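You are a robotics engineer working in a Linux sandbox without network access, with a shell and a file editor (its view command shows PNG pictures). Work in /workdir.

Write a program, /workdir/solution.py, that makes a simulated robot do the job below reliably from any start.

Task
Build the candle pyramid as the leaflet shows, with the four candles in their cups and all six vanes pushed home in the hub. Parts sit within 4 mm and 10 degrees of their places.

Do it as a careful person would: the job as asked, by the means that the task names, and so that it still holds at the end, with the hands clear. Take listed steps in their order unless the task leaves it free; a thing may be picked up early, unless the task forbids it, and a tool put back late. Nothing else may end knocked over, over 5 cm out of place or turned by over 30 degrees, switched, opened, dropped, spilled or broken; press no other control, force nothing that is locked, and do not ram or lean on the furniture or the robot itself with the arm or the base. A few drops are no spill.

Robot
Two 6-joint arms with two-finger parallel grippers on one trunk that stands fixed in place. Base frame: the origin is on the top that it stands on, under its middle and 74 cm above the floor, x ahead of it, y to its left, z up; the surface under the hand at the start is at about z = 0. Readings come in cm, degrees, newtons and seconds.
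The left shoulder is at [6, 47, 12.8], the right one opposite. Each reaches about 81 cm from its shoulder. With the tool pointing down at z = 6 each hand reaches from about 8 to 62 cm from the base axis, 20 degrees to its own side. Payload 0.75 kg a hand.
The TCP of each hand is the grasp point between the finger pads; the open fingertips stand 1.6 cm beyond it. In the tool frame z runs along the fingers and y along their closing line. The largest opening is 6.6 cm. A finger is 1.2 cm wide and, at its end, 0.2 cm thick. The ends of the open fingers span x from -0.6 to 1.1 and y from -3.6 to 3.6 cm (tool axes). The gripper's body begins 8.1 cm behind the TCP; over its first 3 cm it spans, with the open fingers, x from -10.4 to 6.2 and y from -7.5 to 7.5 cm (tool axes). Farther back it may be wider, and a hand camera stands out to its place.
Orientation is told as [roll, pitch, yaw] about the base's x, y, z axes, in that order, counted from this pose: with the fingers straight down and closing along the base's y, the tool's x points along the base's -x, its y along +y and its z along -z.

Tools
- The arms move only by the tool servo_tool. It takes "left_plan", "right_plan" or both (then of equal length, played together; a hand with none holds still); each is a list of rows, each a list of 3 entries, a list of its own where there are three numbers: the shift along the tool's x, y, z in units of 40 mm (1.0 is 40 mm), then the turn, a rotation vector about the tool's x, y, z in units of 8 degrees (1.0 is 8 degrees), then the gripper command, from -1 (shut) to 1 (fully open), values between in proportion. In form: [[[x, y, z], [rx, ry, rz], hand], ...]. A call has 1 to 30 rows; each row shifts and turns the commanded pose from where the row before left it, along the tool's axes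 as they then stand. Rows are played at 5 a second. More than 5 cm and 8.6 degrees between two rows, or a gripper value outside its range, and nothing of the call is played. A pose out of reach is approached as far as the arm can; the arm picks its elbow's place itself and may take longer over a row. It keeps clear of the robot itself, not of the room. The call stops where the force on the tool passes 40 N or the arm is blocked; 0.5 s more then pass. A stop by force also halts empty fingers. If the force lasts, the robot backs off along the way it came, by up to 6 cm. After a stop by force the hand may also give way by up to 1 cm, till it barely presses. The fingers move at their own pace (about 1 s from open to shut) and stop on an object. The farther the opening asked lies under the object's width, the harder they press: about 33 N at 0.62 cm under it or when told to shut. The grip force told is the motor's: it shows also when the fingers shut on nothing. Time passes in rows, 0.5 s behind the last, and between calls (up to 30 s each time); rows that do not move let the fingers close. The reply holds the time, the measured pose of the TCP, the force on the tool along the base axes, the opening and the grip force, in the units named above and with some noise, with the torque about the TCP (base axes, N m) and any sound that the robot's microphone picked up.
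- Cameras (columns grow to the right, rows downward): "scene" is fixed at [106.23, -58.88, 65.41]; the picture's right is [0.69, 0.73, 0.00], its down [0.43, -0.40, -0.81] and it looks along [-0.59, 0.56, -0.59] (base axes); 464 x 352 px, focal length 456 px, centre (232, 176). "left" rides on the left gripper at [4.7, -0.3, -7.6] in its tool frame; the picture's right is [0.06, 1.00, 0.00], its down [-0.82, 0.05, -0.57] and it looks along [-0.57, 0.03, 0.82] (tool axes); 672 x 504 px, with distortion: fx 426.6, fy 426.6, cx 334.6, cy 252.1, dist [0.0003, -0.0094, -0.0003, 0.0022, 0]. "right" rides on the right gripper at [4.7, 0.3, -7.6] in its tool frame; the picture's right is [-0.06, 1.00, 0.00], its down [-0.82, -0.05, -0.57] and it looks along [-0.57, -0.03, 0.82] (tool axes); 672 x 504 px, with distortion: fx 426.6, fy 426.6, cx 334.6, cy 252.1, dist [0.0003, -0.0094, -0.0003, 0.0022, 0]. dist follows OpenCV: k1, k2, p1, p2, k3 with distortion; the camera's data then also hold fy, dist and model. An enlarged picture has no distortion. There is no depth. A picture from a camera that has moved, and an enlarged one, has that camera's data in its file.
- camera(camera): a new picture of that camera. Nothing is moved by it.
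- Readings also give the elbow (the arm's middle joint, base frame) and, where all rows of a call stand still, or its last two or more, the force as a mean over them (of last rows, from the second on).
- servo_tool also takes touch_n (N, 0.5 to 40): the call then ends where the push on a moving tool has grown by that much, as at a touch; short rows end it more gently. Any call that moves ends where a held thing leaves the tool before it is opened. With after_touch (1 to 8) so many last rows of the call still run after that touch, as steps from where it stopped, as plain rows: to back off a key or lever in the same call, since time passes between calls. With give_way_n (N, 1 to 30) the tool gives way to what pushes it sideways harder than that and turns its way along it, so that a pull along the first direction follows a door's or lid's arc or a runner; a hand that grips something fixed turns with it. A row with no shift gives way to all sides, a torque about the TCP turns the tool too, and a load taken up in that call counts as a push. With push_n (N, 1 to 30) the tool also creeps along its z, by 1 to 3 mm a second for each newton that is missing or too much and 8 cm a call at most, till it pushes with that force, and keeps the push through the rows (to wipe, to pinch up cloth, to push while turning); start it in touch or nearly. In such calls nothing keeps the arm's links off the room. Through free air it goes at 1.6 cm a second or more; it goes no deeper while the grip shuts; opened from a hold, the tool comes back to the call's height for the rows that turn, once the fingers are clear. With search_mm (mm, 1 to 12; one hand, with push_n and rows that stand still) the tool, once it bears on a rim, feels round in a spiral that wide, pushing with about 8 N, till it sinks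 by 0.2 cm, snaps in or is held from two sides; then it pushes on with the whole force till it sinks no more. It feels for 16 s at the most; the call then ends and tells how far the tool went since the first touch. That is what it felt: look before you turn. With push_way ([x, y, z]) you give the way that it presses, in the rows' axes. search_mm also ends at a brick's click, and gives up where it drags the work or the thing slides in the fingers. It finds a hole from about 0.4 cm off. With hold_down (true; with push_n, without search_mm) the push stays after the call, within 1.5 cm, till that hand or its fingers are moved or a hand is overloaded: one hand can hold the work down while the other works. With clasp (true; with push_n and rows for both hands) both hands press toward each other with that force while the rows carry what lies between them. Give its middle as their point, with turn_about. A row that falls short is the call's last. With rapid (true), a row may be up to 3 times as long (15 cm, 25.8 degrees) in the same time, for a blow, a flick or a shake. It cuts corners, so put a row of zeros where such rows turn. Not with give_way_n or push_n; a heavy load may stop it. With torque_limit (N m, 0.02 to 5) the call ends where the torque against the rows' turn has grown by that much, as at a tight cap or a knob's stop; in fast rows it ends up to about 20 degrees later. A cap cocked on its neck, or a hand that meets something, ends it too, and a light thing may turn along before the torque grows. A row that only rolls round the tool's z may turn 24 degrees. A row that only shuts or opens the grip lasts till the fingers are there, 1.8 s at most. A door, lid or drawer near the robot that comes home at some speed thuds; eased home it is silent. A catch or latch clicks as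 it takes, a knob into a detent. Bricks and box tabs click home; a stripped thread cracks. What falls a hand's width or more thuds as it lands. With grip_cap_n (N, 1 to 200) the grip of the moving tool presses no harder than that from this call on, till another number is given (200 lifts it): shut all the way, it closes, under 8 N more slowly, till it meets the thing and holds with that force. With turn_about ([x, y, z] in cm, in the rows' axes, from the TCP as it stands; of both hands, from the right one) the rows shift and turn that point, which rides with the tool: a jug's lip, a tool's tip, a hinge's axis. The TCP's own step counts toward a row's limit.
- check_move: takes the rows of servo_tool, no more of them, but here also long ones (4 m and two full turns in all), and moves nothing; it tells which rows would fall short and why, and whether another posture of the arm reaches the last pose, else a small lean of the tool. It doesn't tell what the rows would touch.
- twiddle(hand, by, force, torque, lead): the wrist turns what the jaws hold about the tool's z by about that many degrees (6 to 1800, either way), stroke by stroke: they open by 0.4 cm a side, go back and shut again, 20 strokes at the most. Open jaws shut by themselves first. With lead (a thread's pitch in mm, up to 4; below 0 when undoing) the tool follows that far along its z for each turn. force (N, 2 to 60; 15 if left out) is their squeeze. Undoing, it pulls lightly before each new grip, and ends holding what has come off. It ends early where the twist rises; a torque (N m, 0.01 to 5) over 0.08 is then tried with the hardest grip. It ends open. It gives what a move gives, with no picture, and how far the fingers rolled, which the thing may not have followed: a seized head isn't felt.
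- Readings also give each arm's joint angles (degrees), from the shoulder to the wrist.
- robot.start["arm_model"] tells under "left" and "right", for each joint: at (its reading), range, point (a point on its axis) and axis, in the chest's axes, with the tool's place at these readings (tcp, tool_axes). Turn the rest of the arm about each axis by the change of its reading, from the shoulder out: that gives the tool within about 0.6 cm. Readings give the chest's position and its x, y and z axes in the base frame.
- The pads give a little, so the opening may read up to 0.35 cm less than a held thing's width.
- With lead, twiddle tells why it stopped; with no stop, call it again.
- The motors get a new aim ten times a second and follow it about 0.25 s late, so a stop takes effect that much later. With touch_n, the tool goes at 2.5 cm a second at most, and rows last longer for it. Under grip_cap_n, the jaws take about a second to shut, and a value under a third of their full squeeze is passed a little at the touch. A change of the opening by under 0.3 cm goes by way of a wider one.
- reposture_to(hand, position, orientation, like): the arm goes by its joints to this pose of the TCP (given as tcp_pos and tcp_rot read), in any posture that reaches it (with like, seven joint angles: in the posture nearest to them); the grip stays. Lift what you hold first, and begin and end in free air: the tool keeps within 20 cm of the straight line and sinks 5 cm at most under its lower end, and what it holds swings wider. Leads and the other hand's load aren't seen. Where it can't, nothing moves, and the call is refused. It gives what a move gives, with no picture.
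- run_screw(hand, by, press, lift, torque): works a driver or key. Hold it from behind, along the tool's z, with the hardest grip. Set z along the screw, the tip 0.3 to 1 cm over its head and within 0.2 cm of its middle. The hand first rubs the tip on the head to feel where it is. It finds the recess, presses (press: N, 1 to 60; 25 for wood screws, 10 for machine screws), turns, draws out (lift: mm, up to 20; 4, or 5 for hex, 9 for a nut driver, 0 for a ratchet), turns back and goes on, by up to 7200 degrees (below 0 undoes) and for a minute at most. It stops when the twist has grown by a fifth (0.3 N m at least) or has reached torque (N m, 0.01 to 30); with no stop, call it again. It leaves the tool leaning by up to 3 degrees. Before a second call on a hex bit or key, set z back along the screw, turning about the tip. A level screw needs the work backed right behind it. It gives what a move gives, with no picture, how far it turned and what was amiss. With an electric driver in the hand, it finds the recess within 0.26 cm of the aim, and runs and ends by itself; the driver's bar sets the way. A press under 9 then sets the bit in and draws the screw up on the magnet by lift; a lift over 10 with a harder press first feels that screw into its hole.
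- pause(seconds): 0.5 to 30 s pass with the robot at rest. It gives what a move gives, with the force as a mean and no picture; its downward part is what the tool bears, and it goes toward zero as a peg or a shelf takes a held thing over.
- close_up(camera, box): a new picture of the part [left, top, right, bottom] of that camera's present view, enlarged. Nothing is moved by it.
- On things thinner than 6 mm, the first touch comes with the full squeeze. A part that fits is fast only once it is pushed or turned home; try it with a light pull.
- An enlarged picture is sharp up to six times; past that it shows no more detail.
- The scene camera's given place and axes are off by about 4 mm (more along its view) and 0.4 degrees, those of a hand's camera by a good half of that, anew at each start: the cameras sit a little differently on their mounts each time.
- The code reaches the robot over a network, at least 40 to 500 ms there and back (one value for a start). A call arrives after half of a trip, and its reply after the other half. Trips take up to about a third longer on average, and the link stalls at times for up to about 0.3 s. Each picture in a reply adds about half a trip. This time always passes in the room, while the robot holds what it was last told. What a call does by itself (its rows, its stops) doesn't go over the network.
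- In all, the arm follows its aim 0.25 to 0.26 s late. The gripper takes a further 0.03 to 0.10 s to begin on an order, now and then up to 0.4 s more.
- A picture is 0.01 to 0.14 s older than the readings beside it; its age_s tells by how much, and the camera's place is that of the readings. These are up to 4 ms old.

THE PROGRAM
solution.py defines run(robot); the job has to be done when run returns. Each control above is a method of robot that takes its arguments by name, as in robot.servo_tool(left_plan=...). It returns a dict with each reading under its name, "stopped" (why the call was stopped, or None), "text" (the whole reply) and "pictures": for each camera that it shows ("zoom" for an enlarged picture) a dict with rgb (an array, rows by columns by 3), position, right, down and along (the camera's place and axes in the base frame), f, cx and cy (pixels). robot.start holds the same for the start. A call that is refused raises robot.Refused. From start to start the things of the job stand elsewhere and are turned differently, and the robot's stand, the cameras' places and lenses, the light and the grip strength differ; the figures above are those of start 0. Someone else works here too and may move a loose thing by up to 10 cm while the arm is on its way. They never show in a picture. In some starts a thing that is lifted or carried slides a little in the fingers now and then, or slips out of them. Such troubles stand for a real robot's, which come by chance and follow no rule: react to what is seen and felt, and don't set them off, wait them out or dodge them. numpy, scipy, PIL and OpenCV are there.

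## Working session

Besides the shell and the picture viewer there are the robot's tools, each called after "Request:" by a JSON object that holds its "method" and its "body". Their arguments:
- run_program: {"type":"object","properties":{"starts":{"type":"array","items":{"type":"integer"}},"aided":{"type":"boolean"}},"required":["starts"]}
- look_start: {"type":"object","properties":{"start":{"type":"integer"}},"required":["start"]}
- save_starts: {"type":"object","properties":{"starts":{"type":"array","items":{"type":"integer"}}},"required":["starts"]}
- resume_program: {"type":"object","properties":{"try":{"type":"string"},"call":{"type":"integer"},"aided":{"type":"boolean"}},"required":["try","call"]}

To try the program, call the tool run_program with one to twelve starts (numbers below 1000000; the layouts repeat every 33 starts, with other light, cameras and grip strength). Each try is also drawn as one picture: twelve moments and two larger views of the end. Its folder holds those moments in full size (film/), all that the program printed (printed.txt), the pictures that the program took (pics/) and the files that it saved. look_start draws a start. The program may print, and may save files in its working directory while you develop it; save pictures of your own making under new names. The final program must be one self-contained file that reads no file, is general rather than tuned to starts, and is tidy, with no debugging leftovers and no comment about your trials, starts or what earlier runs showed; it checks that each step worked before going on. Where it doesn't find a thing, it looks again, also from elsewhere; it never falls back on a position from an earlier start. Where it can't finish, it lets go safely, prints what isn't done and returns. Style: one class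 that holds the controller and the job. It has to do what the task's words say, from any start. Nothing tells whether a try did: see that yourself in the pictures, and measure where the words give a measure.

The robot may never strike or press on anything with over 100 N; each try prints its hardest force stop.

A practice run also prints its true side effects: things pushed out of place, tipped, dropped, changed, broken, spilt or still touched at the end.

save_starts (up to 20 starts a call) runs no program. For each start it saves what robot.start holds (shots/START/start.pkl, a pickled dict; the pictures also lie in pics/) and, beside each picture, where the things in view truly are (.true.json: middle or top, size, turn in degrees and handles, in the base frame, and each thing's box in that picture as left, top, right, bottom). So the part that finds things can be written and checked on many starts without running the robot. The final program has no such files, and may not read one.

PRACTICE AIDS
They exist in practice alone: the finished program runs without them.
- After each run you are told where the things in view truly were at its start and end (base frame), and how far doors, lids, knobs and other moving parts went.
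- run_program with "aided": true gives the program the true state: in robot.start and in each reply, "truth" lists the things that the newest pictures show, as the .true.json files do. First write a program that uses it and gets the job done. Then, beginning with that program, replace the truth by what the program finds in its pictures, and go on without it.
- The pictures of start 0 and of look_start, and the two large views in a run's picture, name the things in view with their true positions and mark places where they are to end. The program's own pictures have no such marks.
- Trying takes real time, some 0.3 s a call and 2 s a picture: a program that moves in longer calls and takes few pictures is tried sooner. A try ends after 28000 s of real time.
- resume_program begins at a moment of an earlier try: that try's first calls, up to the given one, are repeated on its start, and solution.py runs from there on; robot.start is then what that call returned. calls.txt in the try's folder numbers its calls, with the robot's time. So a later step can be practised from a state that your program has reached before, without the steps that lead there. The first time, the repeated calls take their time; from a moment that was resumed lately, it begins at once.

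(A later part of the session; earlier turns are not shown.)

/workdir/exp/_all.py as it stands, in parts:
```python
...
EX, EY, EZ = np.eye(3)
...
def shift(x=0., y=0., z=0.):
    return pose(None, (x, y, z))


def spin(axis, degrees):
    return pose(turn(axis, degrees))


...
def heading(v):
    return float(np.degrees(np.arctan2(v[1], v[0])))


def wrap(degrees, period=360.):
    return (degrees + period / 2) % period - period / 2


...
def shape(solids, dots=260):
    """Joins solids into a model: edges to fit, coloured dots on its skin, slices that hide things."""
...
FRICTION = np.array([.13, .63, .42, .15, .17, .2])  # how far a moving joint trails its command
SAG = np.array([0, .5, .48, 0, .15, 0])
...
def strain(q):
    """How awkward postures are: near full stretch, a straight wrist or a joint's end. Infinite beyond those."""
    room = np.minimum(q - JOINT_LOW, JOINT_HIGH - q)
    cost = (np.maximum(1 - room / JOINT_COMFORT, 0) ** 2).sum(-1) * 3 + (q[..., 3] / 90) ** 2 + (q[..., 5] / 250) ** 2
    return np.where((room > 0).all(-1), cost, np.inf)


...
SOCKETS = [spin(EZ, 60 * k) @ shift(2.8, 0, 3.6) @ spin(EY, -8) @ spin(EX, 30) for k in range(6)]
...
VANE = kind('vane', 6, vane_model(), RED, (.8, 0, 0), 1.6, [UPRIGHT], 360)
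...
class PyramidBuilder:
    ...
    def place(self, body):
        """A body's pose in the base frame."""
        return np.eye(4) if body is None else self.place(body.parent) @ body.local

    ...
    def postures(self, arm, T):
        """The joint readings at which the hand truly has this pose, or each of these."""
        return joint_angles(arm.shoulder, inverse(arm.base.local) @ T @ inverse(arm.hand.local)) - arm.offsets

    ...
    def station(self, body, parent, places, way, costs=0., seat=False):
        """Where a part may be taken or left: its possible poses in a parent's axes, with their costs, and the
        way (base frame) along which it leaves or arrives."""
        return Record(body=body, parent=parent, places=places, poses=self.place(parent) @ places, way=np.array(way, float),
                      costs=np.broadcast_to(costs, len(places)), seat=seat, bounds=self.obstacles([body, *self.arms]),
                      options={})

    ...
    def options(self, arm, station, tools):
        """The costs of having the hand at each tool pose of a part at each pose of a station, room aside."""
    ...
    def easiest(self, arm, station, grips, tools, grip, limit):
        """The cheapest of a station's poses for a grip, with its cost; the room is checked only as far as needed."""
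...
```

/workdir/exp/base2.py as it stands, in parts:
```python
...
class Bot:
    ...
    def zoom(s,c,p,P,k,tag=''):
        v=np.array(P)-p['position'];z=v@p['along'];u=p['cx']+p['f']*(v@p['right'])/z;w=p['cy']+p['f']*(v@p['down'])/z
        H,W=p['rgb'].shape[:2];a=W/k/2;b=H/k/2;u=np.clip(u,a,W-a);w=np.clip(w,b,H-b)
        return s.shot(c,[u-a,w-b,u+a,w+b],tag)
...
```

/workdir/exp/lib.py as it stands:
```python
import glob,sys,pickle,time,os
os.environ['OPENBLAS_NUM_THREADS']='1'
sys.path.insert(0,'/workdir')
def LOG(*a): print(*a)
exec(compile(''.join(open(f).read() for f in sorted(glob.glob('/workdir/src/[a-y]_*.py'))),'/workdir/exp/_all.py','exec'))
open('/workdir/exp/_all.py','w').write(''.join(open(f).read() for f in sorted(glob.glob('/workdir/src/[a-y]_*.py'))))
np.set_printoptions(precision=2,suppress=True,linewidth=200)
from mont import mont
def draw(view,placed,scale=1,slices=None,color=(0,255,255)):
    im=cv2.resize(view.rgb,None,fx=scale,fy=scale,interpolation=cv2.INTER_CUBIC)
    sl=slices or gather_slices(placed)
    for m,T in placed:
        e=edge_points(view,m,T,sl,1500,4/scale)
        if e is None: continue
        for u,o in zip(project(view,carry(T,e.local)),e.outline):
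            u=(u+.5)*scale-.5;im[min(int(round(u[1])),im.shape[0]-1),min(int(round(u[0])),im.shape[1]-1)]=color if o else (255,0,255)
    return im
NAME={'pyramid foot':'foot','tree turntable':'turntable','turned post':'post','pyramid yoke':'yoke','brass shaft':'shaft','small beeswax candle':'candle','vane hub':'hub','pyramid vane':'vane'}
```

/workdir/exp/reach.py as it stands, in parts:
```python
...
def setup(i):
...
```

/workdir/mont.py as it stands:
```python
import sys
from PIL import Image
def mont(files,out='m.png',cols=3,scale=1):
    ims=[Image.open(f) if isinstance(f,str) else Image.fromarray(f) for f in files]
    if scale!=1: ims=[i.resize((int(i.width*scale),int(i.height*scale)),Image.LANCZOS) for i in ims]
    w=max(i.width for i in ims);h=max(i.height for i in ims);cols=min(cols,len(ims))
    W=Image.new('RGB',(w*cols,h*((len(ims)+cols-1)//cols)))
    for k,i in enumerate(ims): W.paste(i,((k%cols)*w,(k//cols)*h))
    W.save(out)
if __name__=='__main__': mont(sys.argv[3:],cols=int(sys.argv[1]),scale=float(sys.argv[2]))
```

Request:
{"method": "resume_program", "body": {"try": "021_start0", "call": 203, "aided": true}}

```text
start 0: the program ran to its end; ended at 434 s after 81 calls; force stops 0; side effects: pyr hub is still touched; picture: runs/025_start0/film.png
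truly, at the start (base frame, cm): pyramid foot middle [48.0, -2.0, 2.9], turned 90.0 degrees; tree turntable middle [62.0, -19.8, 3.8], turned 80.0 degrees; turned post middle [53.2, -33.5, 2.2], turned 29.0 degrees; turned post middle [58.2, -33.4, 2.2], turned 29.0 degrees; pyramid yoke middle [64.5, 5.7, 2.0], turned 121.0 degrees; brass shaft middle [47.2, -29.0, 2.6], turned -180.0 degrees; small beeswax candle middle [40.3, -38.1, 4.3], turned 90.0 degrees; small beeswax candle middle [40.2, -33.3, 4.3], turned 90.0 degrees; small beeswax candle middle [40.2, -28.5, 4.3], turned 90.0 degrees; small beeswax candle middle [40.2, -23.7, 4.3], turned 90.0 degrees; vane hub middle [40.6, -16.6, 4.4], turned 90.0 degrees; pyramid vane middle [44.1, 11.5, 2.1], turned 90.0 degrees; pyramid vane middle [44.1, 17.7, 2.1], turned 90.0 degrees; pyramid vane middle [44.0, 23.9, 2.1], turned 90.0 degrees; pyramid vane middle [44.0, 30.1, 2.1], turned 90.0 degrees; pyramid vane middle [58.1, 17.8, 2.1], turned 90.0 degrees
truly, at the end (base frame, cm): pyramid foot middle [48.0, -2.0, 2.9], turned 90.0 degrees; tree turntable middle [48.0, -2.0, 5.4], turned 71.0 degrees; turned post middle [48.0, 4.2, 10.0], turned 22.0 degrees; turned post middle [48.1, -8.2, 10.0], turned 121.0 degrees; pyramid yoke middle [48.1, -1.9, 16.1], turned 90.0 degrees; brass shaft middle [48.1, -2.0, 11.5], turned 76.0 degrees; small beeswax candle middle [40.3, -38.1, 4.3], turned 90.0 degrees; small beeswax candle middle [40.2, -33.3, 4.3], turned 90.0 degrees; small beeswax candle middle [40.2, -28.5, 4.3], turned 90.0 degrees; small beeswax candle middle [40.2, -23.7, 4.3], turned 90.0 degrees; vane hub middle [48.2, -1.9, 20.6], turned 168.0 degrees; pyramid vane middle [44.1, 11.5,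 2.1], turned 90.0 degrees; pyramid vane middle [44.1, -6.3, 21.4], turned 139.0 degrees; pyramid vane middle [44.0, 23.9, 2.1], turned 90.0 degrees; pyramid vane middle [44.0, 30.1, 2.1], turned 90.0 degrees; pyramid vane middle [58.1, 17.8, 2.1], turned 90.0 degrees
```

```bash
cd /workdir; grep -v "  look" runs/025_start0/log.txt | cut -c1-330
```

```text
[0 0s] start
[211 351s] doubt [0.03 0.04 0.03]
[211 351s] TRUTH hub [48.0, -2.1, 20.6] t0 d[-0.08 -0.08  0.11] | vane [42.4, -8.5, 22.0] t82 d[-0.08 -0.2   0.09] | 
[213 354s] hover [ 1.58 -0.27 -0.17 -0.27  0.25 -0.31]
[216 358s] peck [ 0.85 -0.19 -0.18 -0.39 -0.03 -0.06]
[219 358s] seen  [ 1.43 -0.32 -0.29 -0.52  1.92 -1.77] hub [48.24 -1.87 17.69] 110.43 [11.6, -12.6, 4.5] [1.9, 0.1, -1.8]
[219 358s] TRUTH hub [48.4, -1.7, 20.6] t2 d[-0.09 -0.06  0.08] | vane [43.6, -7.1, 21.6] t82 d[-0.15 -0.27  0.03] | 
[222 363s] peck [ 1.02 -0.01 -0.08 -0.08 -0.32 -0.35]
[225 363s] seen  [ 1.01 -0.08 -0.04  0.61 -0.94  0.35] hub [48.34 -1.8  17.74] 110.72 [12.0, -12.8, 5.1] [1.7, 0.8, -1.4]
[225 363s] TRUTH hub [48.5, -1.6, 20.6] t2 d[-0.09 -0.15  0.14] | vane [44.2, -6.7, 22.0] t79 d[-0.2  -0.37  0.11] | 
[226 367s] push [ 0.09 -0.   -0.06  0.1   0.02 -0.1 ]
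[229 367s] seen  [ 0.15 -0.02 -0.05  0.83  0.46  1.04] hub [48.41 -1.83 17.73] 108.71 [-9.9, 9.1, -4.4] [2.6, 0.4, -0.3]
[229 367s] TRUTH hub [48.5, -1.7, 20.6] t2 d[-0.02 -0.1   0.13] | vane [44.7, -6.2, 21.8] t80 d[-0.14 -0.24  0.1 ] | 
[229 367s] 0 0 inf -1 [  43.81    1.92  121.63  166.85   22.02 -109.55]
[229 367s] 0 15 4.25 2.01 [ 36.46   2.76 115.19 109.4   24.7  -57.12]
[229 367s] 0 -15 inf -1 [  51.9     5.07  123.77 -154.57   36.91 -141.7 ]
[229 367s] 0 30 2.59 1.98 [ 31.12   7.17 105.16  80.65  40.57 -31.84]
[229 367s] 0 -30 9.78 -0.82 [  58.94   11.53  121.3  -136.63   55.66 -152.32]
[229 367s] 180 0 inf -1 [ 44.8    2.15 122.2  169.13  22.74  68.46]
[229 367s] 180 15 4.8 2.01 [ 37.27   2.48 116.28 111.72  24.5  120.69]
[229 367s] 180 -15 inf -1 [  52.85    5.79  123.76 -153.84   37.88   37.95]
[229 367s] 180 30 3.3 1.98 [ 31.64   6.47 106.67  81.75  40.15 147.01]
[229 367s] 180 -30 8.89 -1.11 [  59.67   12.56  120.7  -136.33   56.33   27.69]
[233 374s] seen near [ 0.13 -0.03 -0.03  0.1   0.41  0.3 ] hub [48.47 -1.85 17.73] 109.26 [-7.1, 6.1, -2.4] [8.1, 3.2, -1.0]
[233 374s] TRUTH hub [48.6, -1.7, 20.6] t2 d[-0.06 -0.11  0.13] | vane [44.7, -6.2, 21.8] t80 d[-0.09 -0.22  0.1 ] | 
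[236 380s] gap 0.1
[239 380s] seen both [ 0.13 -0.03 -0.04 -0.32  0.12  0.12] hub [48.5  -1.82 17.72] 109.78 [-2.0, 0.9, -0.4] [3.7, 1.6, 0.4]
[239 380s] TRUTH hub [48.6, -1.7, 20.6] t1 d[-0.05 -0.08  0.12] | vane [44.7, -6.2, 21.7] t81 d[-0.06 -0.22  0.15] | 
[244 385s] seen left off [ 0.13 -0.03 -0.05 -0.24 -0.64  0.25] hub [48.49 -1.82 17.72] 109.89 [8.7, -7.7, 2.4] [2.7, 1.3, 0.3]
[244 385s] TRUTH hub [48.5, -1.7, 20.6] t1 d[ 0.02 -0.11  0.12] | vane [44.7, -6.2, 21.7] t81 d[-0.09 -0.25  0.14] | 
[244 385s] hold (np.float64(2.467939894330991), np.int64(6632)) 1.55 [-0.16 -0.85 -0.49] [-0.98  0.18  0.01] [-0.64 -0.76  0.15]
[249 399s] seen  [ 0.1  -0.02 -0.05 -0.14 -1.01 -0.63] hub [48.44 -1.87 17.75] 110.08 [-5.3, 3.4, -0.6] [1.3, -0.2, -0.4]
[249 399s] TRUTH hub [48.5, -1.7, 20.6] t1 d[-0.03 -0.17  0.15] | vane [44.6, -6.3, 21.7] t81 d[-0.06 -0.17  0.14] | 
[252 405s] 1.5
[255 405s] seen held [ 0.04 -0.04 -0.03  1.12 -0.35  0.8 ] hub [48.43 -1.95 17.74] 108.4 [0.6, 0.2, 3.7] [1.4, 0.1, 0.2]
[255 405s] TRUTH hub [48.5, -1.8, 20.6] t2 d[-0.01 -0.18  0.14] | vane [44.7, -6.3, 21.7] t81 d[-0.14 -0.19  0.13] | 
[256 409s] 2 [-0.4, 1.0, 2.4] [-5.4, -4.0, 0.3] [49.37, -0.44, 24.07] [42.75, -9.96, 22.71]
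[259 409s] seen 2 [ 0.04 -0.04 -0.02  1.07 -0.38  0.57] hub [48.45 -1.96 17.73] 108.48 [-0.4, 1.0, 2.4] [-5.4, -4.0, 0.3]
[259 409s] TRUTH hub [48.5, -1.8, 20.6] t2 d[ 0.01 -0.19  0.13] | vane [44.7, -6.3, 21.7] t80 d[-0.12 -0.19  0.13] | 
[260 413s] 5 [0.8, 1.2, 3.3] [-6.2, -5.4, 0.1] [49.59, -0.23, 24.06] [43.0, -9.77, 22.7]
[263 413s] seen 5 [ 0.03 -0.05 -0.01  0.91  0.13  0.14] hub [48.65 -1.81 17.72] 108.82 [0.8, 1.2, 3.3] [-6.2, -5.4, 0.1]
[263 413s] TRUTH hub [48.8, -1.7, 20.6] t2 d[-0.07 -0.11  0.12] | vane [44.9, -6.1, 21.7] t80 d[-0.09 -0.2   0.14] | 
[264 416s] 10 [1.2, 3.4, 2.8] [-8.2, -7.5, 1.7] [49.99, 0.12, 24.05] [43.42, -9.48, 22.74]
[267 416s] seen 10 [ 0.01 -0.02 -0.    0.54  1.03 -1.09] hub [48.99 -1.57 17.72] 109.57 [1.2, 3.4, 2.8] [-8.2, -7.5, 1.7]
[267 416s] TRUTH hub [49.2, -1.3, 20.6] t3 d[-0.09 -0.21  0.11] | vane [45.4, -5.8, 21.8] t81 d[-0.16 -0.21  0.09] | 
[268 421s] 15 [5.4, 0.9, 3.3] [-9.0, -10.0, 1.9] [50.52, 0.62, 23.99] [43.91, -9.05, 22.75]
[271 421s] seen 15 [ 0.06 -0.03  0.02  0.66  2.77 -2.83] hub [49.41 -1.22 17.67] 110.26 [5.4, 0.9, 3.3] [-9.0, -10.0, 1.9]
[271 421s] TRUTH hub [49.7, -0.9, 20.5] t5 d[-0.09 -0.17  0.16] | vane [45.9, -5.4, 21.8] t81 d[-0.17 -0.19  0.1 ] | 
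[275 424s] seen eased [ 0.07 -0.01  0.03  0.62  2.64 -2.77] hub [49.45 -1.19 17.65] 110.14 [3.7, 0.6, 3.5] [-3.4, -1.7, 0.3]
[275 424s] TRUTH hub [49.6, -0.9, 20.5] t5 d[ 0.05 -0.14  0.14] | vane [45.8, -5.4, 21.8] t81 d[-0.04 -0.17  0.11] | 
[280 429s] seen free [ 0.14  0.    0.04  0.13  3.8  -3.74] hub [48.53 -2.   17.75] 108.23 [2.7, -0.2, 4.1] [7.1, 4.0, -1.5]
[280 429s] TRUTH hub [48.6, -1.8, 20.6] t4 d[ 0.08 -0.14  0.15] | vane [44.6, -6.2, 21.6] t84 d[-0.04 -0.22  0.15] | 
[284 432s] seen all free [ 0.14  0.03  0.06 -0.25  4.05 -4.02] hub [48.16 -2.   17.74] 107.82 [-10.0, 6.3, -1.1] [5.2, 3.2, -0.7]
[284 432s] TRUTH hub [48.2, -1.9, 20.6] t2 d[ 0.04 -0.09  0.14] | vane [44.1, -6.3, 21.4] t86 d[-0.03 -0.15  0.17] | 
```

```bash
cd /workdir
grep -h cpu runs/020_start3/log.txt runs/021_start0/log.txt | tail -4
cat > exp/an9.py <<'EOF'
from lib import *
import glob
np.set_printoptions(precision=2, suppress=True, linewidth=200)
for f in ['019_start0','020_start3','020_start0','021_start0','022_start0','025_start0']:
    try: D=np.loadtxt(f'/workdir/runs/{f}/moves.txt')
    except Exception as e: continue
    for side in (1,-1):
        d=D[(D[:,0]==side)&(D[:,1]==1)]
        if len(d)<12: continue
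        q0,qp,qt,aim_,q=(d[:,2+6*k:8+6*k] for k in range(5))
        way=np.where(np.abs(qt-qp)>.06,np.sign(qt-qp),np.sign(qt-q0))
        big=np.abs(qt-q0)>.5
        out=[]
        for j in range(6):
            m=big[:,j]
            lev=np.sin(np.radians(qt[m,1]+11))*(j==1)
            y=(q-aim_)[m,j]-SAG[j]-.88*lev+way[m,j]*(FRICTION[j]+.3*lev)
            A=np.c_[np.ones(m.sum()),-way[m,j]]
            c=np.linalg.lstsq(A,y,rcond=None)[0]
            sm=(~m)&(np.abs(qt-q0)[:,j]>.06)
            out.append(f'{c[0]:+.2f} {c[1]:+.2f} s{(y-A@c).std():.2f} sm{((q-qt)[sm,j]*way[sm,j]).mean():+.2f}/{(q-qt)[sm,j].std():.2f}')
        print(f,side,len(d),' | '.join(out))
EOF
cd exp; python3 an9.py
```

```text
[142 223s] cpu 43.65 real 449.99
[189 282s] cpu 53.06 real 618.69
[234 364s] cpu 58.35 real 764.04
[263 400s] cpu 61.51 real 844.51
019_start0 1 15 +0.00 +0.02 s0.07 sm-0.06/0.02 | +0.07 -0.05 s0.20 sm+nan/nan | +0.04 -0.05 s0.28 sm+nan/nan | +0.10 +0.05 s0.18 sm-0.09/0.04 | -0.11 +0.05 s0.18 sm+nan/nan | +0.06 -0.03 s0.23 sm+nan/nan
019_start0 -1 56 +0.06 +0.04 s0.10 sm-0.06/0.09 | -0.06 +0.03 s0.30 sm-0.16/0.16 | +0.18 +0.04 s0.43 sm-0.01/0.21 | -0.04 +0.05 s0.31 sm-0.03/0.14 | -0.18 +0.03 s0.29 sm-0.09/0.11 | -0.06 -0.06 s0.29 sm-0.05/0.17
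020_start3 1 21 +0.03 +0.00 s0.16 sm-0.06/0.05 | +0.15 -0.11 s0.16 sm+0.02/0.03 | -0.11 -0.19 s0.32 sm-0.01/0.07 | +0.06 +0.03 s0.23 sm-0.00/0.31 | +0.04 +0.00 s0.31 sm-0.01/0.08 | -0.04 +0.01 s0.24 sm+0.04/0.17
020_start3 -1 75 -0.10 -0.02 s0.12 sm-0.03/0.10 | +0.03 -0.03 s0.35 sm-0.05/0.17 | -0.07 -0.01 s0.42 sm+0.04/0.31 | -0.12 +0.07 s0.39 sm-0.01/0.28 | +0.03 +0.01 s0.26 sm-0.01/0.17 | -0.10 -0.02 s0.34 sm+0.11/0.28
020_start0 1 42 +0.01 +0.09 s0.14 sm-0.08/0.17 | +0.21 -0.02 s0.20 sm-0.03/0.21 | -0.36 -0.01 s0.45 sm+0.14/0.34 | +0.03 +0.18 s0.40 sm+0.19/0.44 | +0.04 +0.08 s0.33 sm+0.02/0.22 | -0.07 +0.05 s0.32 sm+0.02/0.14
020_start0 -1 80 -0.01 +0.05 s0.08 sm-0.07/0.11 | +0.00 -0.00 s0.36 sm-0.10/0.13 | -0.09 +0.03 s0.37 sm+0.01/0.11 | +0.05 +0.01 s0.33 sm-0.01/0.21 | +0.02 +0.04 s0.33 sm+0.01/0.18 | -0.11 -0.04 s0.25 sm-0.06/0.25
021_start0 1 12 -0.00 +0.04 s0.11 sm-0.05/0.00 | -0.10 +0.04 s0.33 sm-0.24/0.07 | +0.32 +0.14 s0.59 sm+nan/nan | -0.03 +0.20 s0.24 sm-0.04/0.09 | -0.27 +0.07 s0.40 sm+nan/nan | +0.05 -0.01 s0.19 sm+0.50/0.50
021_start0 -1 12 +0.31 +0.01 s0.15 sm-0.03/0.03 | +0.08 -0.11 s0.24 sm+nan/nan | -0.04 -0.13 s0.31 sm+nan/nan | +0.00 -0.11 s0.27 sm+0.39/0.00 | +0.15 +0.04 s0.24 sm+nan/nan | +0.23 -0.17 s0.24 sm+0.00/0.00
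022_start0 1 16 -0.09 +0.01 s0.01 sm-0.09/0.04 | -0.01 +0.20 s0.36 sm+0.08/0.26 | +0.31 -0.09 s0.52 sm+0.52/0.70 | +0.04 +0.04 s0.18 sm-0.06/0.13 | -0.32 -0.26 s0.30 sm+0.06/0.33 | +0.17 +0.09 s0.00 sm+0.04/0.19/workdir/exp/an9.py:21: RuntimeWarning: Mean of empty slice.
  out.append(f'{c[0]:+.2f} {c[1]:+.2f} s{(y-A@c).std():.2f} sm{((q-qt)[sm,j]*way[sm,j]).mean():+.2f}/{(q-qt)[sm,j].std():.2f}')
numpy/_core/_methods.py:144: RuntimeWarning: invalid value encountered in scalar divide
  ret = ret.dtype.type(ret / rcount)
numpy/_core/_methods.py:222: RuntimeWarning: Degrees of freedom <= 0 for slice
  ret = _var(a, axis=axis, dtype=dtype, out=out, ddof=ddof,
numpy/_core/_methods.py:180: RuntimeWarning: invalid value encountered in divide
  arrmean = um.true_divide(arrmean, div, out=arrmean,
numpy/_core/_methods.py:214: RuntimeWarning: invalid value encountered in scalar divide
  ret = ret.dtype.type(ret / rcount)
```

```bash
cd /workdir; cat exp/lib.py exp/pl.py exp/reach.py exp/off1.py; cat tr.py
```

```text
import glob,sys,pickle,time,os
os.environ['OPENBLAS_NUM_THREADS']='1'
sys.path.insert(0,'/workdir')
def LOG(*a): print(*a)
exec(compile(''.join(open(f).read() for f in sorted(glob.glob('/workdir/src/[a-y]_*.py'))),'/workdir/exp/_all.py','exec'))
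open('/workdir/exp/_all.py','w').write(''.join(open(f).read() for f in sorted(glob.glob('/workdir/src/[a-y]_*.py'))))
np.set_printoptions(precision=2,suppress=True,linewidth=200)
from mont import mont
def draw(view,placed,scale=1,slices=None,color=(0,255,255)):
    im=cv2.resize(view.rgb,None,fx=scale,fy=scale,interpolation=cv2.INTER_CUBIC)
    sl=slices or gather_slices(placed)
    for m,T in placed:
        e=edge_points(view,m,T,sl,1500,4/scale)
        if e is None: continue
        for u,o in zip(project(view,carry(T,e.local)),e.outline):
            u=(u+.5)*scale-.5;im[min(int(round(u[1])),im.shape[0]-1),min(int(round(u[0])),im.shape[1]-1)]=color if o else (255,0,255)
    return im
NAME={'pyramid foot':'foot','tree turntable':'turntable','turned post':'post','pyramid yoke':'yoke','brass shaft':'shaft','small beeswax candle':'candle','vane hub':'hub','pyramid vane':'vane'}
import pickle,numpy as np,cv2,sys
im=np.full((900,1400,3),255,np.uint8)
for c,st in enumerate(sys.argv[1:]):
    R=pickle.load(open(f'/workdir/runs/{st}/R.pkl','rb'))
    A=np.array([r[1] for r in R]);Q=np.array([r[2] for r in R]);n=len(R)
    for j in range(6):
        y0=75+150*j;x0=700*c+20;k=45
        cv2.line(im,(x0,y0),(x0+660,y0),(200,200,200))
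        m=np.median(Q[:,j]-A[:,j])
        for v in(-1,-.5,.5,1): cv2.line(im,(x0,int(y0-v*60)),(x0+660,int(y0-v*60)),(235,235,235))
        for i in range(n):
            x=x0+int(i*660/n)
            moved=i and abs(Q[i,j]-Q[i-1,j])>.07
            cv2.circle(im,(x,int(y0-60*(Q[i,j]-A[:,j][i]-m))),3,(0,0,255) if moved else (0,160,0),-1)
            if i and R[i][0]!=R[i-1][0]: cv2.line(im,(x-3,y0-70),(x-3,y0+70),(255,200,200))
        cv2.putText(im,f'q{j+1} m={m:.2f}',(x0,y0-60),0,.45,(0,0,0))
cv2.imwrite('/workdir/m.png',im[:,:700*len(sys.argv[1:])])
from lib import *
from tr import truth
os.chdir('/workdir')
class R: pass
def setup(i):
    r=R();r.start=pickle.load(open(f'shots/{i}/start.pkl','rb'));b=PyramidBuilder(r);T=truth(i)
    by=[t for t in T if 'candle' in t['name']][0]['yaw']-90;by=wrap(by,180)
    S=np.array([t for t in T if 'shaft' in t['name']][0]['centre'])
    b.board.local=shift(S[0],S[1])@spin(EZ,by)@shift(4.15,27.1);B=inverse(b.board.local)
    b.stand.local=shift(b.board.local[0,3]-21,b.board.local[1,3]*0)
    for sort in KINDS:
        ps=[]
        if sort.name in STORES: ps=STORES[sort.name]
        else:
            for t in T:
                if NAME.get(t['name'])==sort.name:
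                    c=np.array(t['centre'],float)
                    Rm=turn(EZ,t['yaw']+90) if sort is VANE else turn(EZ,t['yaw'])@turn(EX,t['tilt'])
                    P=B@pose(Rm,c-Rm@sort.model.middle);low=carry(P,sort.model.corners);P[2,3]+=max(0,(ground_under(low)-low[:,2]).max())
                    ps.append(P)
        for p,P in zip(b.missing(sort),ps): b.put(p,b.board,P,PLAY)
    return b

if __name__=='__main__':
  only=os.environ.get('K')
  for i in map(int,sys.argv[1:]):
    b=setup(i);F=b.parts[0];out=f'{i:2d} ';t0=time.time()
    seats=[(TURNTABLE,shift(z=2.6),2.5)]+[(POST,shift(x,0,1.7),3) for x in(-POST_X,POST_X)]+[(YOKE,shift(z=14.1),3),(SHAFT,shift(z=1.7),15)]+[(CANDLE,shift(x,y,1.7),3) for x,y in CUPS]+[(HUB,shift(z=16.5),4)]
    used=[]
    for sort,seat,h in seats:
        body=[p for p in b.parts if p.kind is sort and p not in used][0];used.append(body)
        if not only or sort.name in only:
            t1=time.time()
            st=b.station(body,body,sort.alike,(0,0,3));go=b.station(body,F,seat@(sort.alike if sort in(YOKE,CANDLE) else spins(10)),(0,0,h),seat=True)
            p=b.plan_job(st,go)
            if not p: out+=f'[{sort.name} NONE] '
            else:
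                out+=f'{sort.name[:2]}{p.arm.name[0].upper()}{p.cost:.0f}'+(f'>{p.then.arm.name[0].upper()}{p.then.cost:.0f}' if p.goal is not go else '')
                if sort is YOKE: out+=f"(skew{np.degrees(norm(rotation_vector(inverse(sort.grips.poses[p.grip])@sort.grips.held[p.grip]))):.0f} x{carry(sort.grips.held[p.grip],(.3,0,.7))[0]:.0f} w{sort.grips.widths[p.grip]})"
                out+=(f'[{time.time()-t1:.0f}s]' if time.time()-t1>8 else '')+' '
        b.put(body,F,seat,PLAY)
    print(out,f'{time.time()-t0:.0f}s',flush=True)
from lib import *
class Fake:
    def __init__(s,r):
        s.L=pickle.load(open(f'/workdir/runs/009_start{r}/log.pkl','rb'))
        st=pickle.load(open(f'/workdir/shots/0/start.pkl','rb'))
        s.state=dict(s.L[0]['state']);s.start=dict(s.state);s.start['arm_model']=st['arm_model']
        pk={l['cam']:l for l in s.L[::-1] if l['tag']=='park'}
        s.start['pictures']={'scene':s.L[0]['pic'],'left':pk['left']['pic'],'right':pk['right']['pic']}
    def camera(s,camera): return dict(s.state,pictures={camera:s.start['pictures'][camera]})
    def close_up(s,camera,box):
        t=f'tile{round(box[0]/116)}{round(box[1]/88)}'
        for l in s.L:
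            if l['tag']==t: return dict(s.state,pictures={'zoom':l['pic']})
        p=dict(s.L[0]['pic']);b=[int(x) for x in box];p['rgb']=cv2.resize(p['rgb'][b[1]:b[3],b[0]:b[2]],None,fx=4,fy=4);p['f']*=4;p['cx']=(p['cx']-b[0])*4;p['cy']=(p['cy']-b[1])*4
        return dict(s.state,pictures={'zoom':p})
def report(b,truth):
    out=[]
    for p in b.parts:
        if not p.known: out.append(p.name+' MISSING');continue
        c=carry(b.place(p),p.model.middle);ts=[t for t in truth if NAME.get(t['name'])==p.name]
        t=min(ts,key=lambda t:norm(c-t['centre']));p.name=='vane' and p is b.parts[-1] and out.append(f'n{len(ts)}');out.append(f"{p.name[:2]}{norm(c-t['centre']):.1f}"+(f"/t{angle_between(b.place(p)[:3,2],EZ):.0f}:{t['tilt']}" if p.name in('hub','yoke','turntable') else ''))
    return ' '.join(out)
if __name__=='__main__':
  import lib
  if len(sys.argv)>2: lib.LOG=lambda *a:None
  for r in sys.argv[1:]:
    f=Fake(r);b=PyramidBuilder(f);t=time.time();V=[];pan=b.panorama
    b.panorama=lambda:(V.append(pan()),V[-1])[1]
    b.survey();print(r,f'{time.time()-t:.1f}s',report(b,f.L[0]['truth']))
    eye=inverse(b.place(b.scene));cv2.imwrite(f'/tmp/s{r}.png',draw(V[0],[(m,eye@T) for m,T in b.solids()])[...,::-1])
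import json,pickle,sys
def truth(i):
    out=[]
    for c in ('scene','left','right'):
        for t in json.load(open(f'shots/{i}/pics/000_{c}.true.json'))['things']:
            if not any(o['name']==t['name'] and o['centre']==t['centre'] for o in out): out.append(t)
    return out
if __name__=='__main__':
  for i in range(40):
    T=truth(i); d=pickle.load(open(f'shots/{i}/start.pkl','rb'))
    s=f'{i:2d} '
    for n in ('pyramid foot','vane hub','tree turntable','pyramid yoke','brass shaft'):
        for t in T:
            if t['name']==n: s+=f"{n.split()[-1][:4]} {t['centre']} y{t['yaw']:.0f} t{t['tilt']} | "
    print(s)
  for i in range(40):
    T=truth(i); d=pickle.load(open(f'shots/{i}/start.pkl','rb'))
    s=f'{i:2d} '
    for n in ('turned post','small beeswax candle','pyramid vane'):
        s+=n.split()[-1]+' '
        for t in T:
            if t['name']==n: s+=f"{t['centre'][0]},{t['centre'][1]}/{t['yaw']:.0f} "
    print(s, set(t['name'] for t in T)-{'pyramid foot','vane hub','tree turntable','pyramid yoke','brass shaft','turned post','small beeswax candle','pyramid vane'})
  for i in range(40):
    d=pickle.load(open(f'shots/{i}/start.pkl','rb'))
    print(i,d['left_tcp_pos'],d['right_tcp_pos'],d['chest position'],d['arm_model']['left']['point'][1],d['scene']['position'],d['scene']['f'],d['left']['f'],d['left']['dist'],d['left']['rgb'].shape)
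```

```bash
cd /workdir; ls start0/pics runs/00[1-5]*/pics | head -40; cat src/c_fit.py | sed -n 1,214p | grep -n "^def \|^[A-Z_]* = " ; grep -n "^def \|^[A-Z_, ]* = " src/b_view.py
```

```text
runs/003_start2/pics:
000_left.json
000_left.png
000_right.json
000_right.png
000_scene.json
000_scene.png

runs/004_start0/pics:
000_left.json
000_left.png
000_right.json
000_right.png
000_scene.json
000_scene.png
002_scene.json
002_scene.png
003_zoom.json
003_zoom.png
004_zoom.json
004_zoom.png
005_zoom.json
005_zoom.png
006_zoom.json
006_zoom.png
007_zoom.json
007_zoom.png
008_zoom.json
008_zoom.png
009_zoom.json
009_zoom.png
010_zoom.json
010_zoom.png
011_zoom.json
011_zoom.png
012_zoom.json
012_zoom.png
013_zoom.json
013_zoom.png
014_zoom.json
5:FINEST = 26.  # pixels for each cm; sharper pictures are shrunk to this
6:JITTER = np.array([(x, y) for x in np.linspace(-5, 5, 5) for y in np.linspace(-5, 5, 5)])[:, None]
9:def clue_maps(view, level):
28:def look_up(view, level, pixels, channels):
37:def skin_dots(view, model, T, slices, most=90):
48:def clue_score(view, level, edge_pixels, normals, dot_pixels, materials):
60:def clues(view, model, T, slices, edge_count, dot_count):
66:def sweep(view, model, T, root, slices, random):
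110:def distinct(guesses, sway, apart, most):
118:def edge_matches(view, model, T, slices, reach):
130:def pick_edges(edges, expected, slack):
137:def refine(view, model, T, root, start, slices):
163:def fit(view, model, T, root, slices, random):
184:def fit_noise(view, points, T):
198:def colour_spots(view, material, size):
207:def rough_score(view, model, T):
5:def project(view, points):
17:def picture_pose(picture):
22:def make_view(picture, cast=(0., 0.)):
28:def sight_lines(view, pixels):
32:def inside(view, pixels, margin=0.):
36:def gather_slices(placed, everything=False):
46:def hidden(points, slices):
62:def edge_points(view, model, T, slices, most=220, spacing=3.):
98:def pixel_rates(view, points):
106:def edge_profiles(view, pixels, normals, reach):
117:def edge_peaks(offsets, contrast):
125:def tone_of(rgb):
131:def tints(rgb):
138:ANY = -999, -998, 998, 999
139:COLOURS = {PALE: ((-25, 0, 32, 42), (.03, .1, .4, .62), (30, 70, 998, 999)),
148:COLOUR_TABLES = [np.array([np.interp(steps, COLOURS[m][k], (0, 1, 1, 0)) for m in sorted(COLOURS)], np.float32).T
150:BOARD_TINTS = np.array([.25, .5])
151:TELLING = np.array([.35, 1, .5, 1, 1, .7, 1, 1, 1])
154:def material_chances(view, materials=slice(None)):
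163:def window(view, pixels, margin, scale=1.):
176:def enlarged(view, zoom):
182:def paste(view, tile):
```

```bash
cd /workdir; for d in runs/001* runs/002*; do echo $d; ls $d/pics | grep png | tr '\n' ' '; ls $d; done; ls pics | head; cat src/c_fit.py | sed -n 135,196p
```

```text
runs/001*
runs/002*


def refine(view, model, T, root, start, slices):
    """Draws a model onto the nearest edges, from start (in units of root's columns) on, and rates the outcome."""
    z = start.copy()
    for reach, slack in ((5, 2.5), (3, 1.3), (2, .8)):
        U = T @ nudge(root @ z)
        edges = edge_matches(view, model, U, slices(U), reach)
        if edges is None:
            return None
        rates, step = edges.rates @ twists(U) @ root, np.zeros_like(z)
        for _ in range(3):
            offsets, support = pick_edges(edges, rates @ step, slack)
            weighted = rates.T * support * min(edges.step / 8, 1) * 9 / (1 + slack)
            step = np.linalg.solve(weighted @ rates + np.eye(len(z)), weighted @ offsets - z)
        z += step
    U = T @ nudge(root @ z)
    dots, materials = skin_dots(view, model, U, slices(U))
    colour = clue_score(view, 0, np.zeros((0, 2)), np.zeros((0, 2)), project(view, dots), materials)
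    found = np.minimum(pick_edges(edges, rates @ step, 2.)[1] / .3, 1)
    slight = .1 * len(found) * np.eye(len(z))
    possible = np.linalg.inv(np.linalg.cholesky(rates.T @ rates + slight))
    weakest = np.linalg.eigvalsh(possible @ ((rates.T * found) @ rates + found.mean() * slight) @ possible.T)[0]
    return Record(z=z, pose=U, certainty=weighted @ rates, share=edges.share, parts=(found.mean(), weakest, colour),
                  length=len(found) * edges.step * U[2, 3] / view.f,
                  score=float(.45 * found.mean() + .3 * weakest + .25 * colour))


def fit(view, model, T, root, slices, random):
    """The best fit of a model that is expected at T in the camera's axes; None where it cannot be seen."""
    corners = carry(T, model.corners[::max(1, len(model.corners) // 60)])
    corners = corners[corners[:, 2] > 1]
    if not len(corners):
        return None
    sway = np.sqrt(((pixel_rates(view, corners) @ twists(T) @ root) ** 2).sum((1, 2)).mean())
    scale = min(1., FINEST * np.median(corners[:, 2]) / view.f)
    part = window(view, project(view, corners), 3 * sway + 16 / scale, scale)
    if part is None:
        return None
    starts = sweep(part, model, T, root, slices(T), random)
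    if len(starts) < 2:
        starts.append(np.zeros(root.shape[1]))
    fits = [refine(part, model, T, root, z, slices) for z in starts]
    best = max(filter(None, fits), key=lambda f: f.score - .004 * f.z @ f.z, default=None)
    if best:
        best.sway = sway * scale
    return best


def fit_noise(view, points, T):
    """What a fit to these points of a model cannot be better than, for blurred edges and a model that is not quite
    true; worst in depth."""
    middle, radius = points.mean(0), max(1.6 * np.sqrt(points.var(0).sum()), .8)
    sight = middle - inverse(T)[:3, 3]
    blur = .008 + .2 * max(norm(sight) / view.f, 1 / FINEST)
    across = np.eye(3) - np.outer(unit(sight), unit(sight))
    noise = spread(blur, np.degrees(1.5 * blur / radius))
    noise[:3, :3] += np.outer(sight, sight) * (1.5 * blur / radius) ** 2
    noise[3:, 3:] += across * (2 * blur * np.sqrt(norm(sight) / radius) / radius) ** 2
    axes = twists(shift(*middle))
    return axes @ noise @ axes.T
ls: cannot access 'runs/001*/pics': No such file or directory
ls: cannot access 'runs/001*': No such file or directory
ls: cannot access 'runs/002*/pics': No such file or directory
ls: cannot access 'runs/002*': No such file or directory
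```

```bash
cd /workdir; ls runs; python3 mont.py 4 0.5 $(ls runs/004_start0/pics/*zoom.png | head -12)
```

```text
003_start2
004_start0
005_start0
006_start0
006_start10
006_start5
007_start0
007_start10
007_start21
007_start5
008_start0
008_start10
008_start5
009_start100
009_start101
009_start104
009_start107
009_start113
009_start123
009_start125
009_start129
010_start0
011_start0
012_start0
013_start0
014_start0
014_start5
015_start0
016_start0
016_start5
017_start0
018_start0
019_start0
019_start3
020_start0
020_start3
021_start0
022_start0
023_start0
024_start0
025_start0
```

View /workdir/m.png

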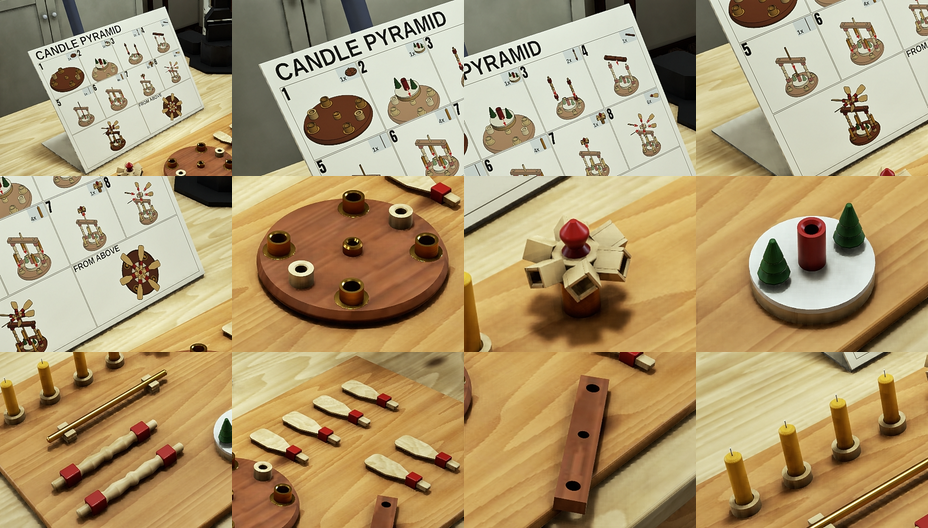

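```bash
cd /workdir; python3 - <<'EOF'
import cv2,numpy as np,glob
f=sorted(glob.glob('runs/004_start0/pics/*zoom.png'))
a=cv2.imread(f[2])[40:300,0:464];b=cv2.imread(f[3])[150:330,200:380];c=cv2.imread(f[4])[120:280,260:420]
a=cv2.resize(a,None,fx=2.2,fy=2.2,interpolation=cv2.INTER_CUBIC);h=a.shape[0]
cv2.imwrite('m.png',np.hstack([a,cv2.resize(b,(h,h),interpolation=cv2.INTER_CUBIC)]))
EOF
```

```text
(no output)
```

View /workdir/m.png

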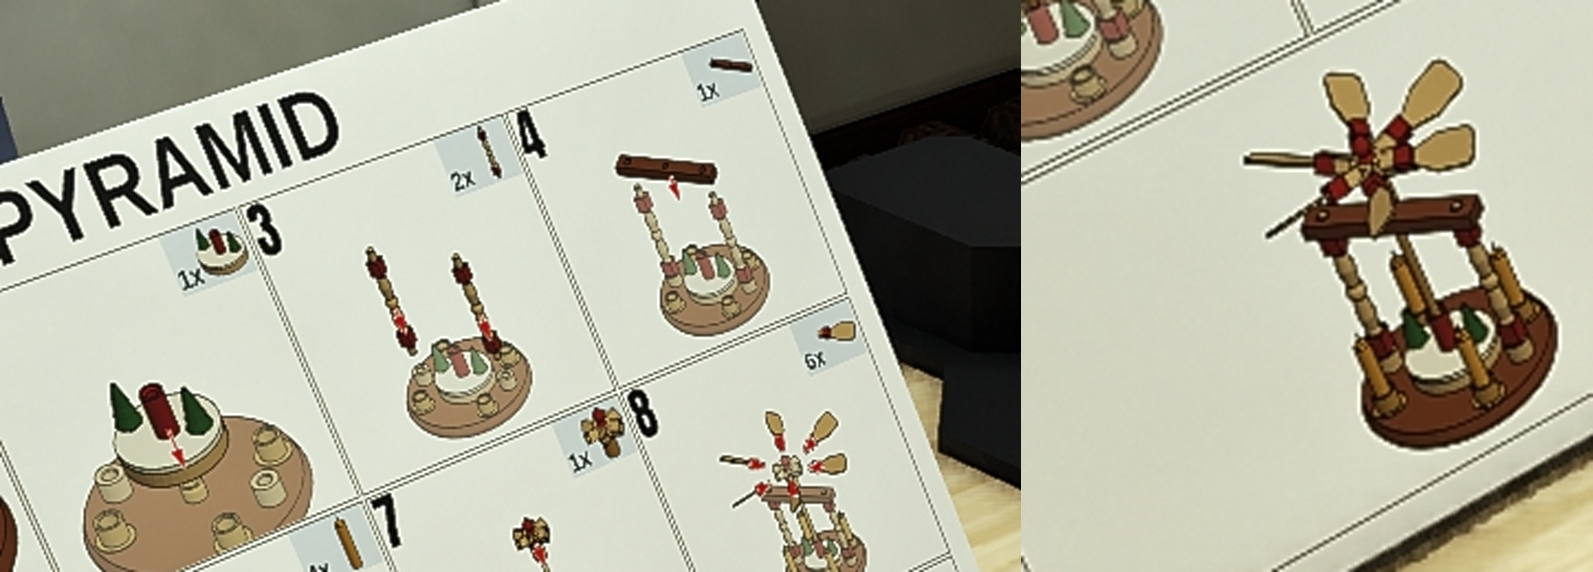

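```bash
cd /workdir; cat > exp/v1.py <<'EOF'
from reach import *
H=np.arange(0,360,15)
print('     ',' '.join(f'{int(wrap(h)):4d}' for h in H))
for i in map(int,sys.argv[1:]):
    b=setup(i);F=b.parts[0];g=VANE.grips
    print(i,'foot',b.place(F)[:2,3],heading(b.place(F)[:3,0]))
    for body in [p for p in b.parts if p.kind is VANE and p.known][::2]:
      for arm in b.arms:
        st=b.station(body,body,VANE.alike,(0,0,3));o=b.options(arm,st,g.poses)
        takes=np.array([b.easiest(arm,st,g,g.poses,k,9)[1] for k in range(len(g.poses))])+g.costs
        ok=np.nonzero(takes<9)[0]
        if not len(ok): continue
        P=np.array([shift(*b.place(F)[:2,3],17.6)@spin(EZ,h)@SOCKETS[0] for h in H])
        C=[]
        for f in (0,180):
            hands=P[:,None]@spin(EX,f)@g.held[ok]
            c=strain(b.postures(arm,hands));c[hands[...,2,2]>-.42]=np.inf;C.append(c)
        C=np.concatenate(C,1);T=np.tile(takes[ok],2)
        one=(C+T).min(1);sw=(np.max([np.roll(C,-k,0) for k in range(5)],0)+T).min(1)
        print(' ',arm.name[0],b.place(body)[:2,3],round(heading(b.place(body)[:3,0])),'take',round(takes.min(),1))
        print('  one',' '.join(f'{c:4.1f}' if c<20 else '   .' for c in one));print('  +60',' '.join(f'{c:4.1f}' if c<20 else '   .' for c in sw))
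EOF
cd exp; python3 v1.py 0 1 7 19
```

```text
         0   15   30   45   60   75   90  105  120  135  150  165 -180 -165 -150 -135 -120 -105  -90  -75  -60  -45  -30  -15
0 foot [48. -2.] 90.0
  l [47.29 11.5 ] 180 take 0.2
  one    .    .    .    .    .    .    .    .  3.7  2.1  2.1  2.0  2.1  2.2  2.7  2.4  2.2    .    .    .    .    .    .    .
  +60    .    .    .    .    .    .    .    .  3.7  2.2  5.1    .    .    .    .    .    .    .    .    .    .    .    .    .
  l [47.19 23.9 ] 180 take 0.2
  one    .    .    .    .    .    .    .    .  4.0  2.4  2.3  2.3  2.4  2.4  2.7  1.9  0.7  0.6  0.9  1.5  2.9    .    .    .
  +60    .    .    .    .    .    .    .    .  4.0  2.5  5.3    .    .    .    .  2.3  2.9    .    .    .    .    .    .    .
  l [61.29 17.8 ] 180 take 1.9
  one    .    .    .    .    .    .    .    .  3.6  2.0  1.9  1.9  1.9  2.0  3.7    .    .    .    .    .    .    .    .    .
  +60    .    .    .    .    .    .    .    .  3.6  2.0  4.9    .    .    .    .    .    .    .    .    .    .    .    .    .
1 foot [51.7  5.3] 6.000000000000001
  l [48.19 18.1 ] 180 take 0.2
  one    .    .    .    .    .    .    .    .  2.7  2.2  2.1  2.1  1.5  0.7  0.3  0.3  0.4  0.4  0.6  1.0  2.3    .    .    .
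  +60    .    .    .    .    .    .    .    .  2.7  2.2  2.3  2.3  1.7  1.4  0.9  1.0  2.3    .    .    .    .    .    .    .
  l [48.19 30.5 ] 180 take 0.2
  one    .    .    .    .    .    .    .    .  3.7  3.2  3.1  2.2  1.5  0.6  0.3  0.3  0.3  0.4  0.5  0.7  1.6  2.3  6.0    .
  +60    .    .    .    .    .    .    .    .  3.7  3.2  3.3  2.3  1.7  1.4  0.9  0.7  1.8  2.3    .    .    .    .    .    .
  l [62.19 24.2 ] 180 take 1.4
  one    .    .    .    .    .    .    .    .  2.5  2.0  1.9  1.9  1.5  1.4  1.5  1.5  2.3    .    .    .    .    .    .    .
  +60    .    .    .    .    .    .    .    .  2.5  2.0  2.1  2.2  2.6    .    .    .    .    .    .    .    .    .    .    .
7 foot [47.7  1.7] 90.0
  l [47.19 15.2 ] 180 take 0.2
  one    .    .    .    .    .    .    .    .  2.2  2.2  2.1  2.0  0.9  0.5  0.3  0.3  0.4  0.5  0.6  1.7  4.0    .    .    .
  +60    .    .    .    .    .    .    .    .  2.2  2.2  2.3  2.0  1.3  1.0  0.9  1.7  4.0    .    .    .    .    .    .    .
  l [47.19 27.6 ] 180 take 0.2
  one    .    .    .    .    .    .    .    .  2.8  2.8  2.7  2.0  0.9  0.5  0.3  0.3  0.4  0.4  0.6  0.9  1.1  1.9    .    .
  +60    .    .    .    .    .    .    .    .  2.8  2.8  2.9  2.0  1.3  1.0  0.8  1.0  1.1  1.9    .    .    .    .    .    .
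  l [61.19 21.3 ] 180 take 1.4
  one    .    .    .    .    .    .    .    .  2.0  2.0  1.9  1.9  1.5  1.5  1.6  1.7  3.0    .    .    .    .    .    .    .
  +60    .    .    .    .    .    .    .    .  2.0  2.0  2.1  2.1  3.0    .    .    .    .    .    .    .    .    .    .    .
19 foot [53.7 -7.6] 148.0
  l [48.39  8.5 ] 180 take 0.4
  one    .    .    .    .    .    .    .    .    .    .    .    .    .    .    .    .    .    .    .    .    .    .    .    .
  +60    .    .    .    .    .    .    .    .    .    .    .    .    .    .    .    .    .    .    .    .    .    .    .    .
  l [48.39 20.9 ] 180 take 0.2
  one    .    .    .    .    .    .    .    .    .    .    .    .    .    .    .    .    .    .    .    .    .    .    .    .
  +60    .    .    .    .    .    .    .    .    .    .    .    .    .    .    .    .    .    .    .    .    .    .    .    .
  l [62.39 14.7 ] 180 take 1.8
  one    .    .    .    .    .    .    .    .    .    .    .    .    .    .    .    .    .    .    .    .    .    .    .    .
  +60    .    .    .    .    .    .    .    .    .    .    .    .    .    .    .    .    .    .    .    .    .    .    .    .
```

```bash
cd /workdir; cat > exp/t.py <<'EOF'
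from reach import *
b=setup(19);F=b.parts[0];g=VANE.grips;arm=b.left
print(arm.shoulder)
for body in [p for p in b.parts if p.kind is VANE and p.known][:5:2]:
    st=b.station(body,body,VANE.alike,(0,0,3));o=b.options(arm,st,g.poses);c0=o.costs[0].copy()
    takes=np.array([b.easiest(arm,st,g,g.poses,k,9)[1] for k in range(len(g.poses))])+g.costs
    ang=np.degrees(np.arctan2(-g.poses[:,2,2],-g.poses[:,0,2]))
    for a in range(20,125,5):
        m=(np.abs(ang-a)<1)&(np.abs(g.poses[:,1,1])>.9)
        print(a,f'{c0[m].min():.1f}/{takes[m].min():.1f}',end='  ')
    print()
for a in range(20,70,5):
    P=np.array([shift(*b.place(F)[:2,3],17.6)@spin(EZ,h)@SOCKETS[0] for h in range(90,200,10)])
    k=np.nonzero((np.abs(ang-a)<1)&(g.poses[:,1,1]>.9))[0][0]
    print(a,strain(b.postures(arm,P@g.held[k])))
EOF
cd exp; python3 t.py
```

```text
[ 6.   46.99 12.8 ]
20 inf/inf  25 inf/inf  30 inf/inf  35 0.9/inf  40 0.7/inf  45 0.5/inf  50 0.4/inf  55 0.3/2.0  60 0.2/inf  65 0.1/inf  70 0.1/inf  75 0.1/1.8  80 0.0/1.3  85 0.0/0.5  90 0.2/0.4  95 1.3/1.6  100 inf/inf  105 inf/inf  110 inf/inf  115 inf/inf  120 inf/inf  
20 inf/inf  25 inf/inf  30 inf/inf  35 1.5/inf  40 1.2/inf  45 0.8/inf  50 0.7/inf  55 0.4/2.1  60 0.2/inf  65 0.1/inf  70 0.1/inf  75 0.0/1.8  80 0.0/1.3  85 0.0/0.5  90 0.0/0.2  95 0.0/0.2  100 0.0/0.2  105 0.0/0.2  110 0.3/0.6  115 1.8/2.2  120 inf/inf  
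20 inf/inf  25 inf/inf  30 inf/inf  35 0.9/inf  40 0.6/inf  45 0.4/inf  50 0.2/inf  55 0.1/1.8  60 0.1/inf  65 0.1/inf  70 0.7/inf  75 inf/inf  80 inf/inf  85 inf/inf  90 inf/inf  95 inf/inf  100 inf/inf  105 inf/inf  110 inf/inf  115 inf/inf  120 inf/inf  
20 [ inf 1.63 0.75 0.74 2.74 2.86 1.75 0.53 0.5  1.52  inf]
25 [ inf  inf 0.75 0.68  inf 2.   1.01 0.37 0.4  1.53  inf]
30 [ inf  inf 2.24 1.53  inf 2.1  0.43 0.28 0.32 1.76  inf]
35 [ inf  inf  inf  inf  inf 2.49 0.33 0.27 0.32 2.37  inf]
40 [ inf  inf  inf  inf  inf 2.56 0.36 0.28 0.58  inf  inf]
45 [ inf  inf  inf  inf  inf 3.19 0.78 0.71 1.45  inf  inf]
50 [inf inf inf inf inf inf inf 2.7 inf inf inf]
55 [inf inf inf inf inf inf inf inf inf inf inf]
60 [inf inf inf inf inf inf inf inf inf inf inf]
65 [inf inf inf inf inf inf inf inf inf inf inf]
```

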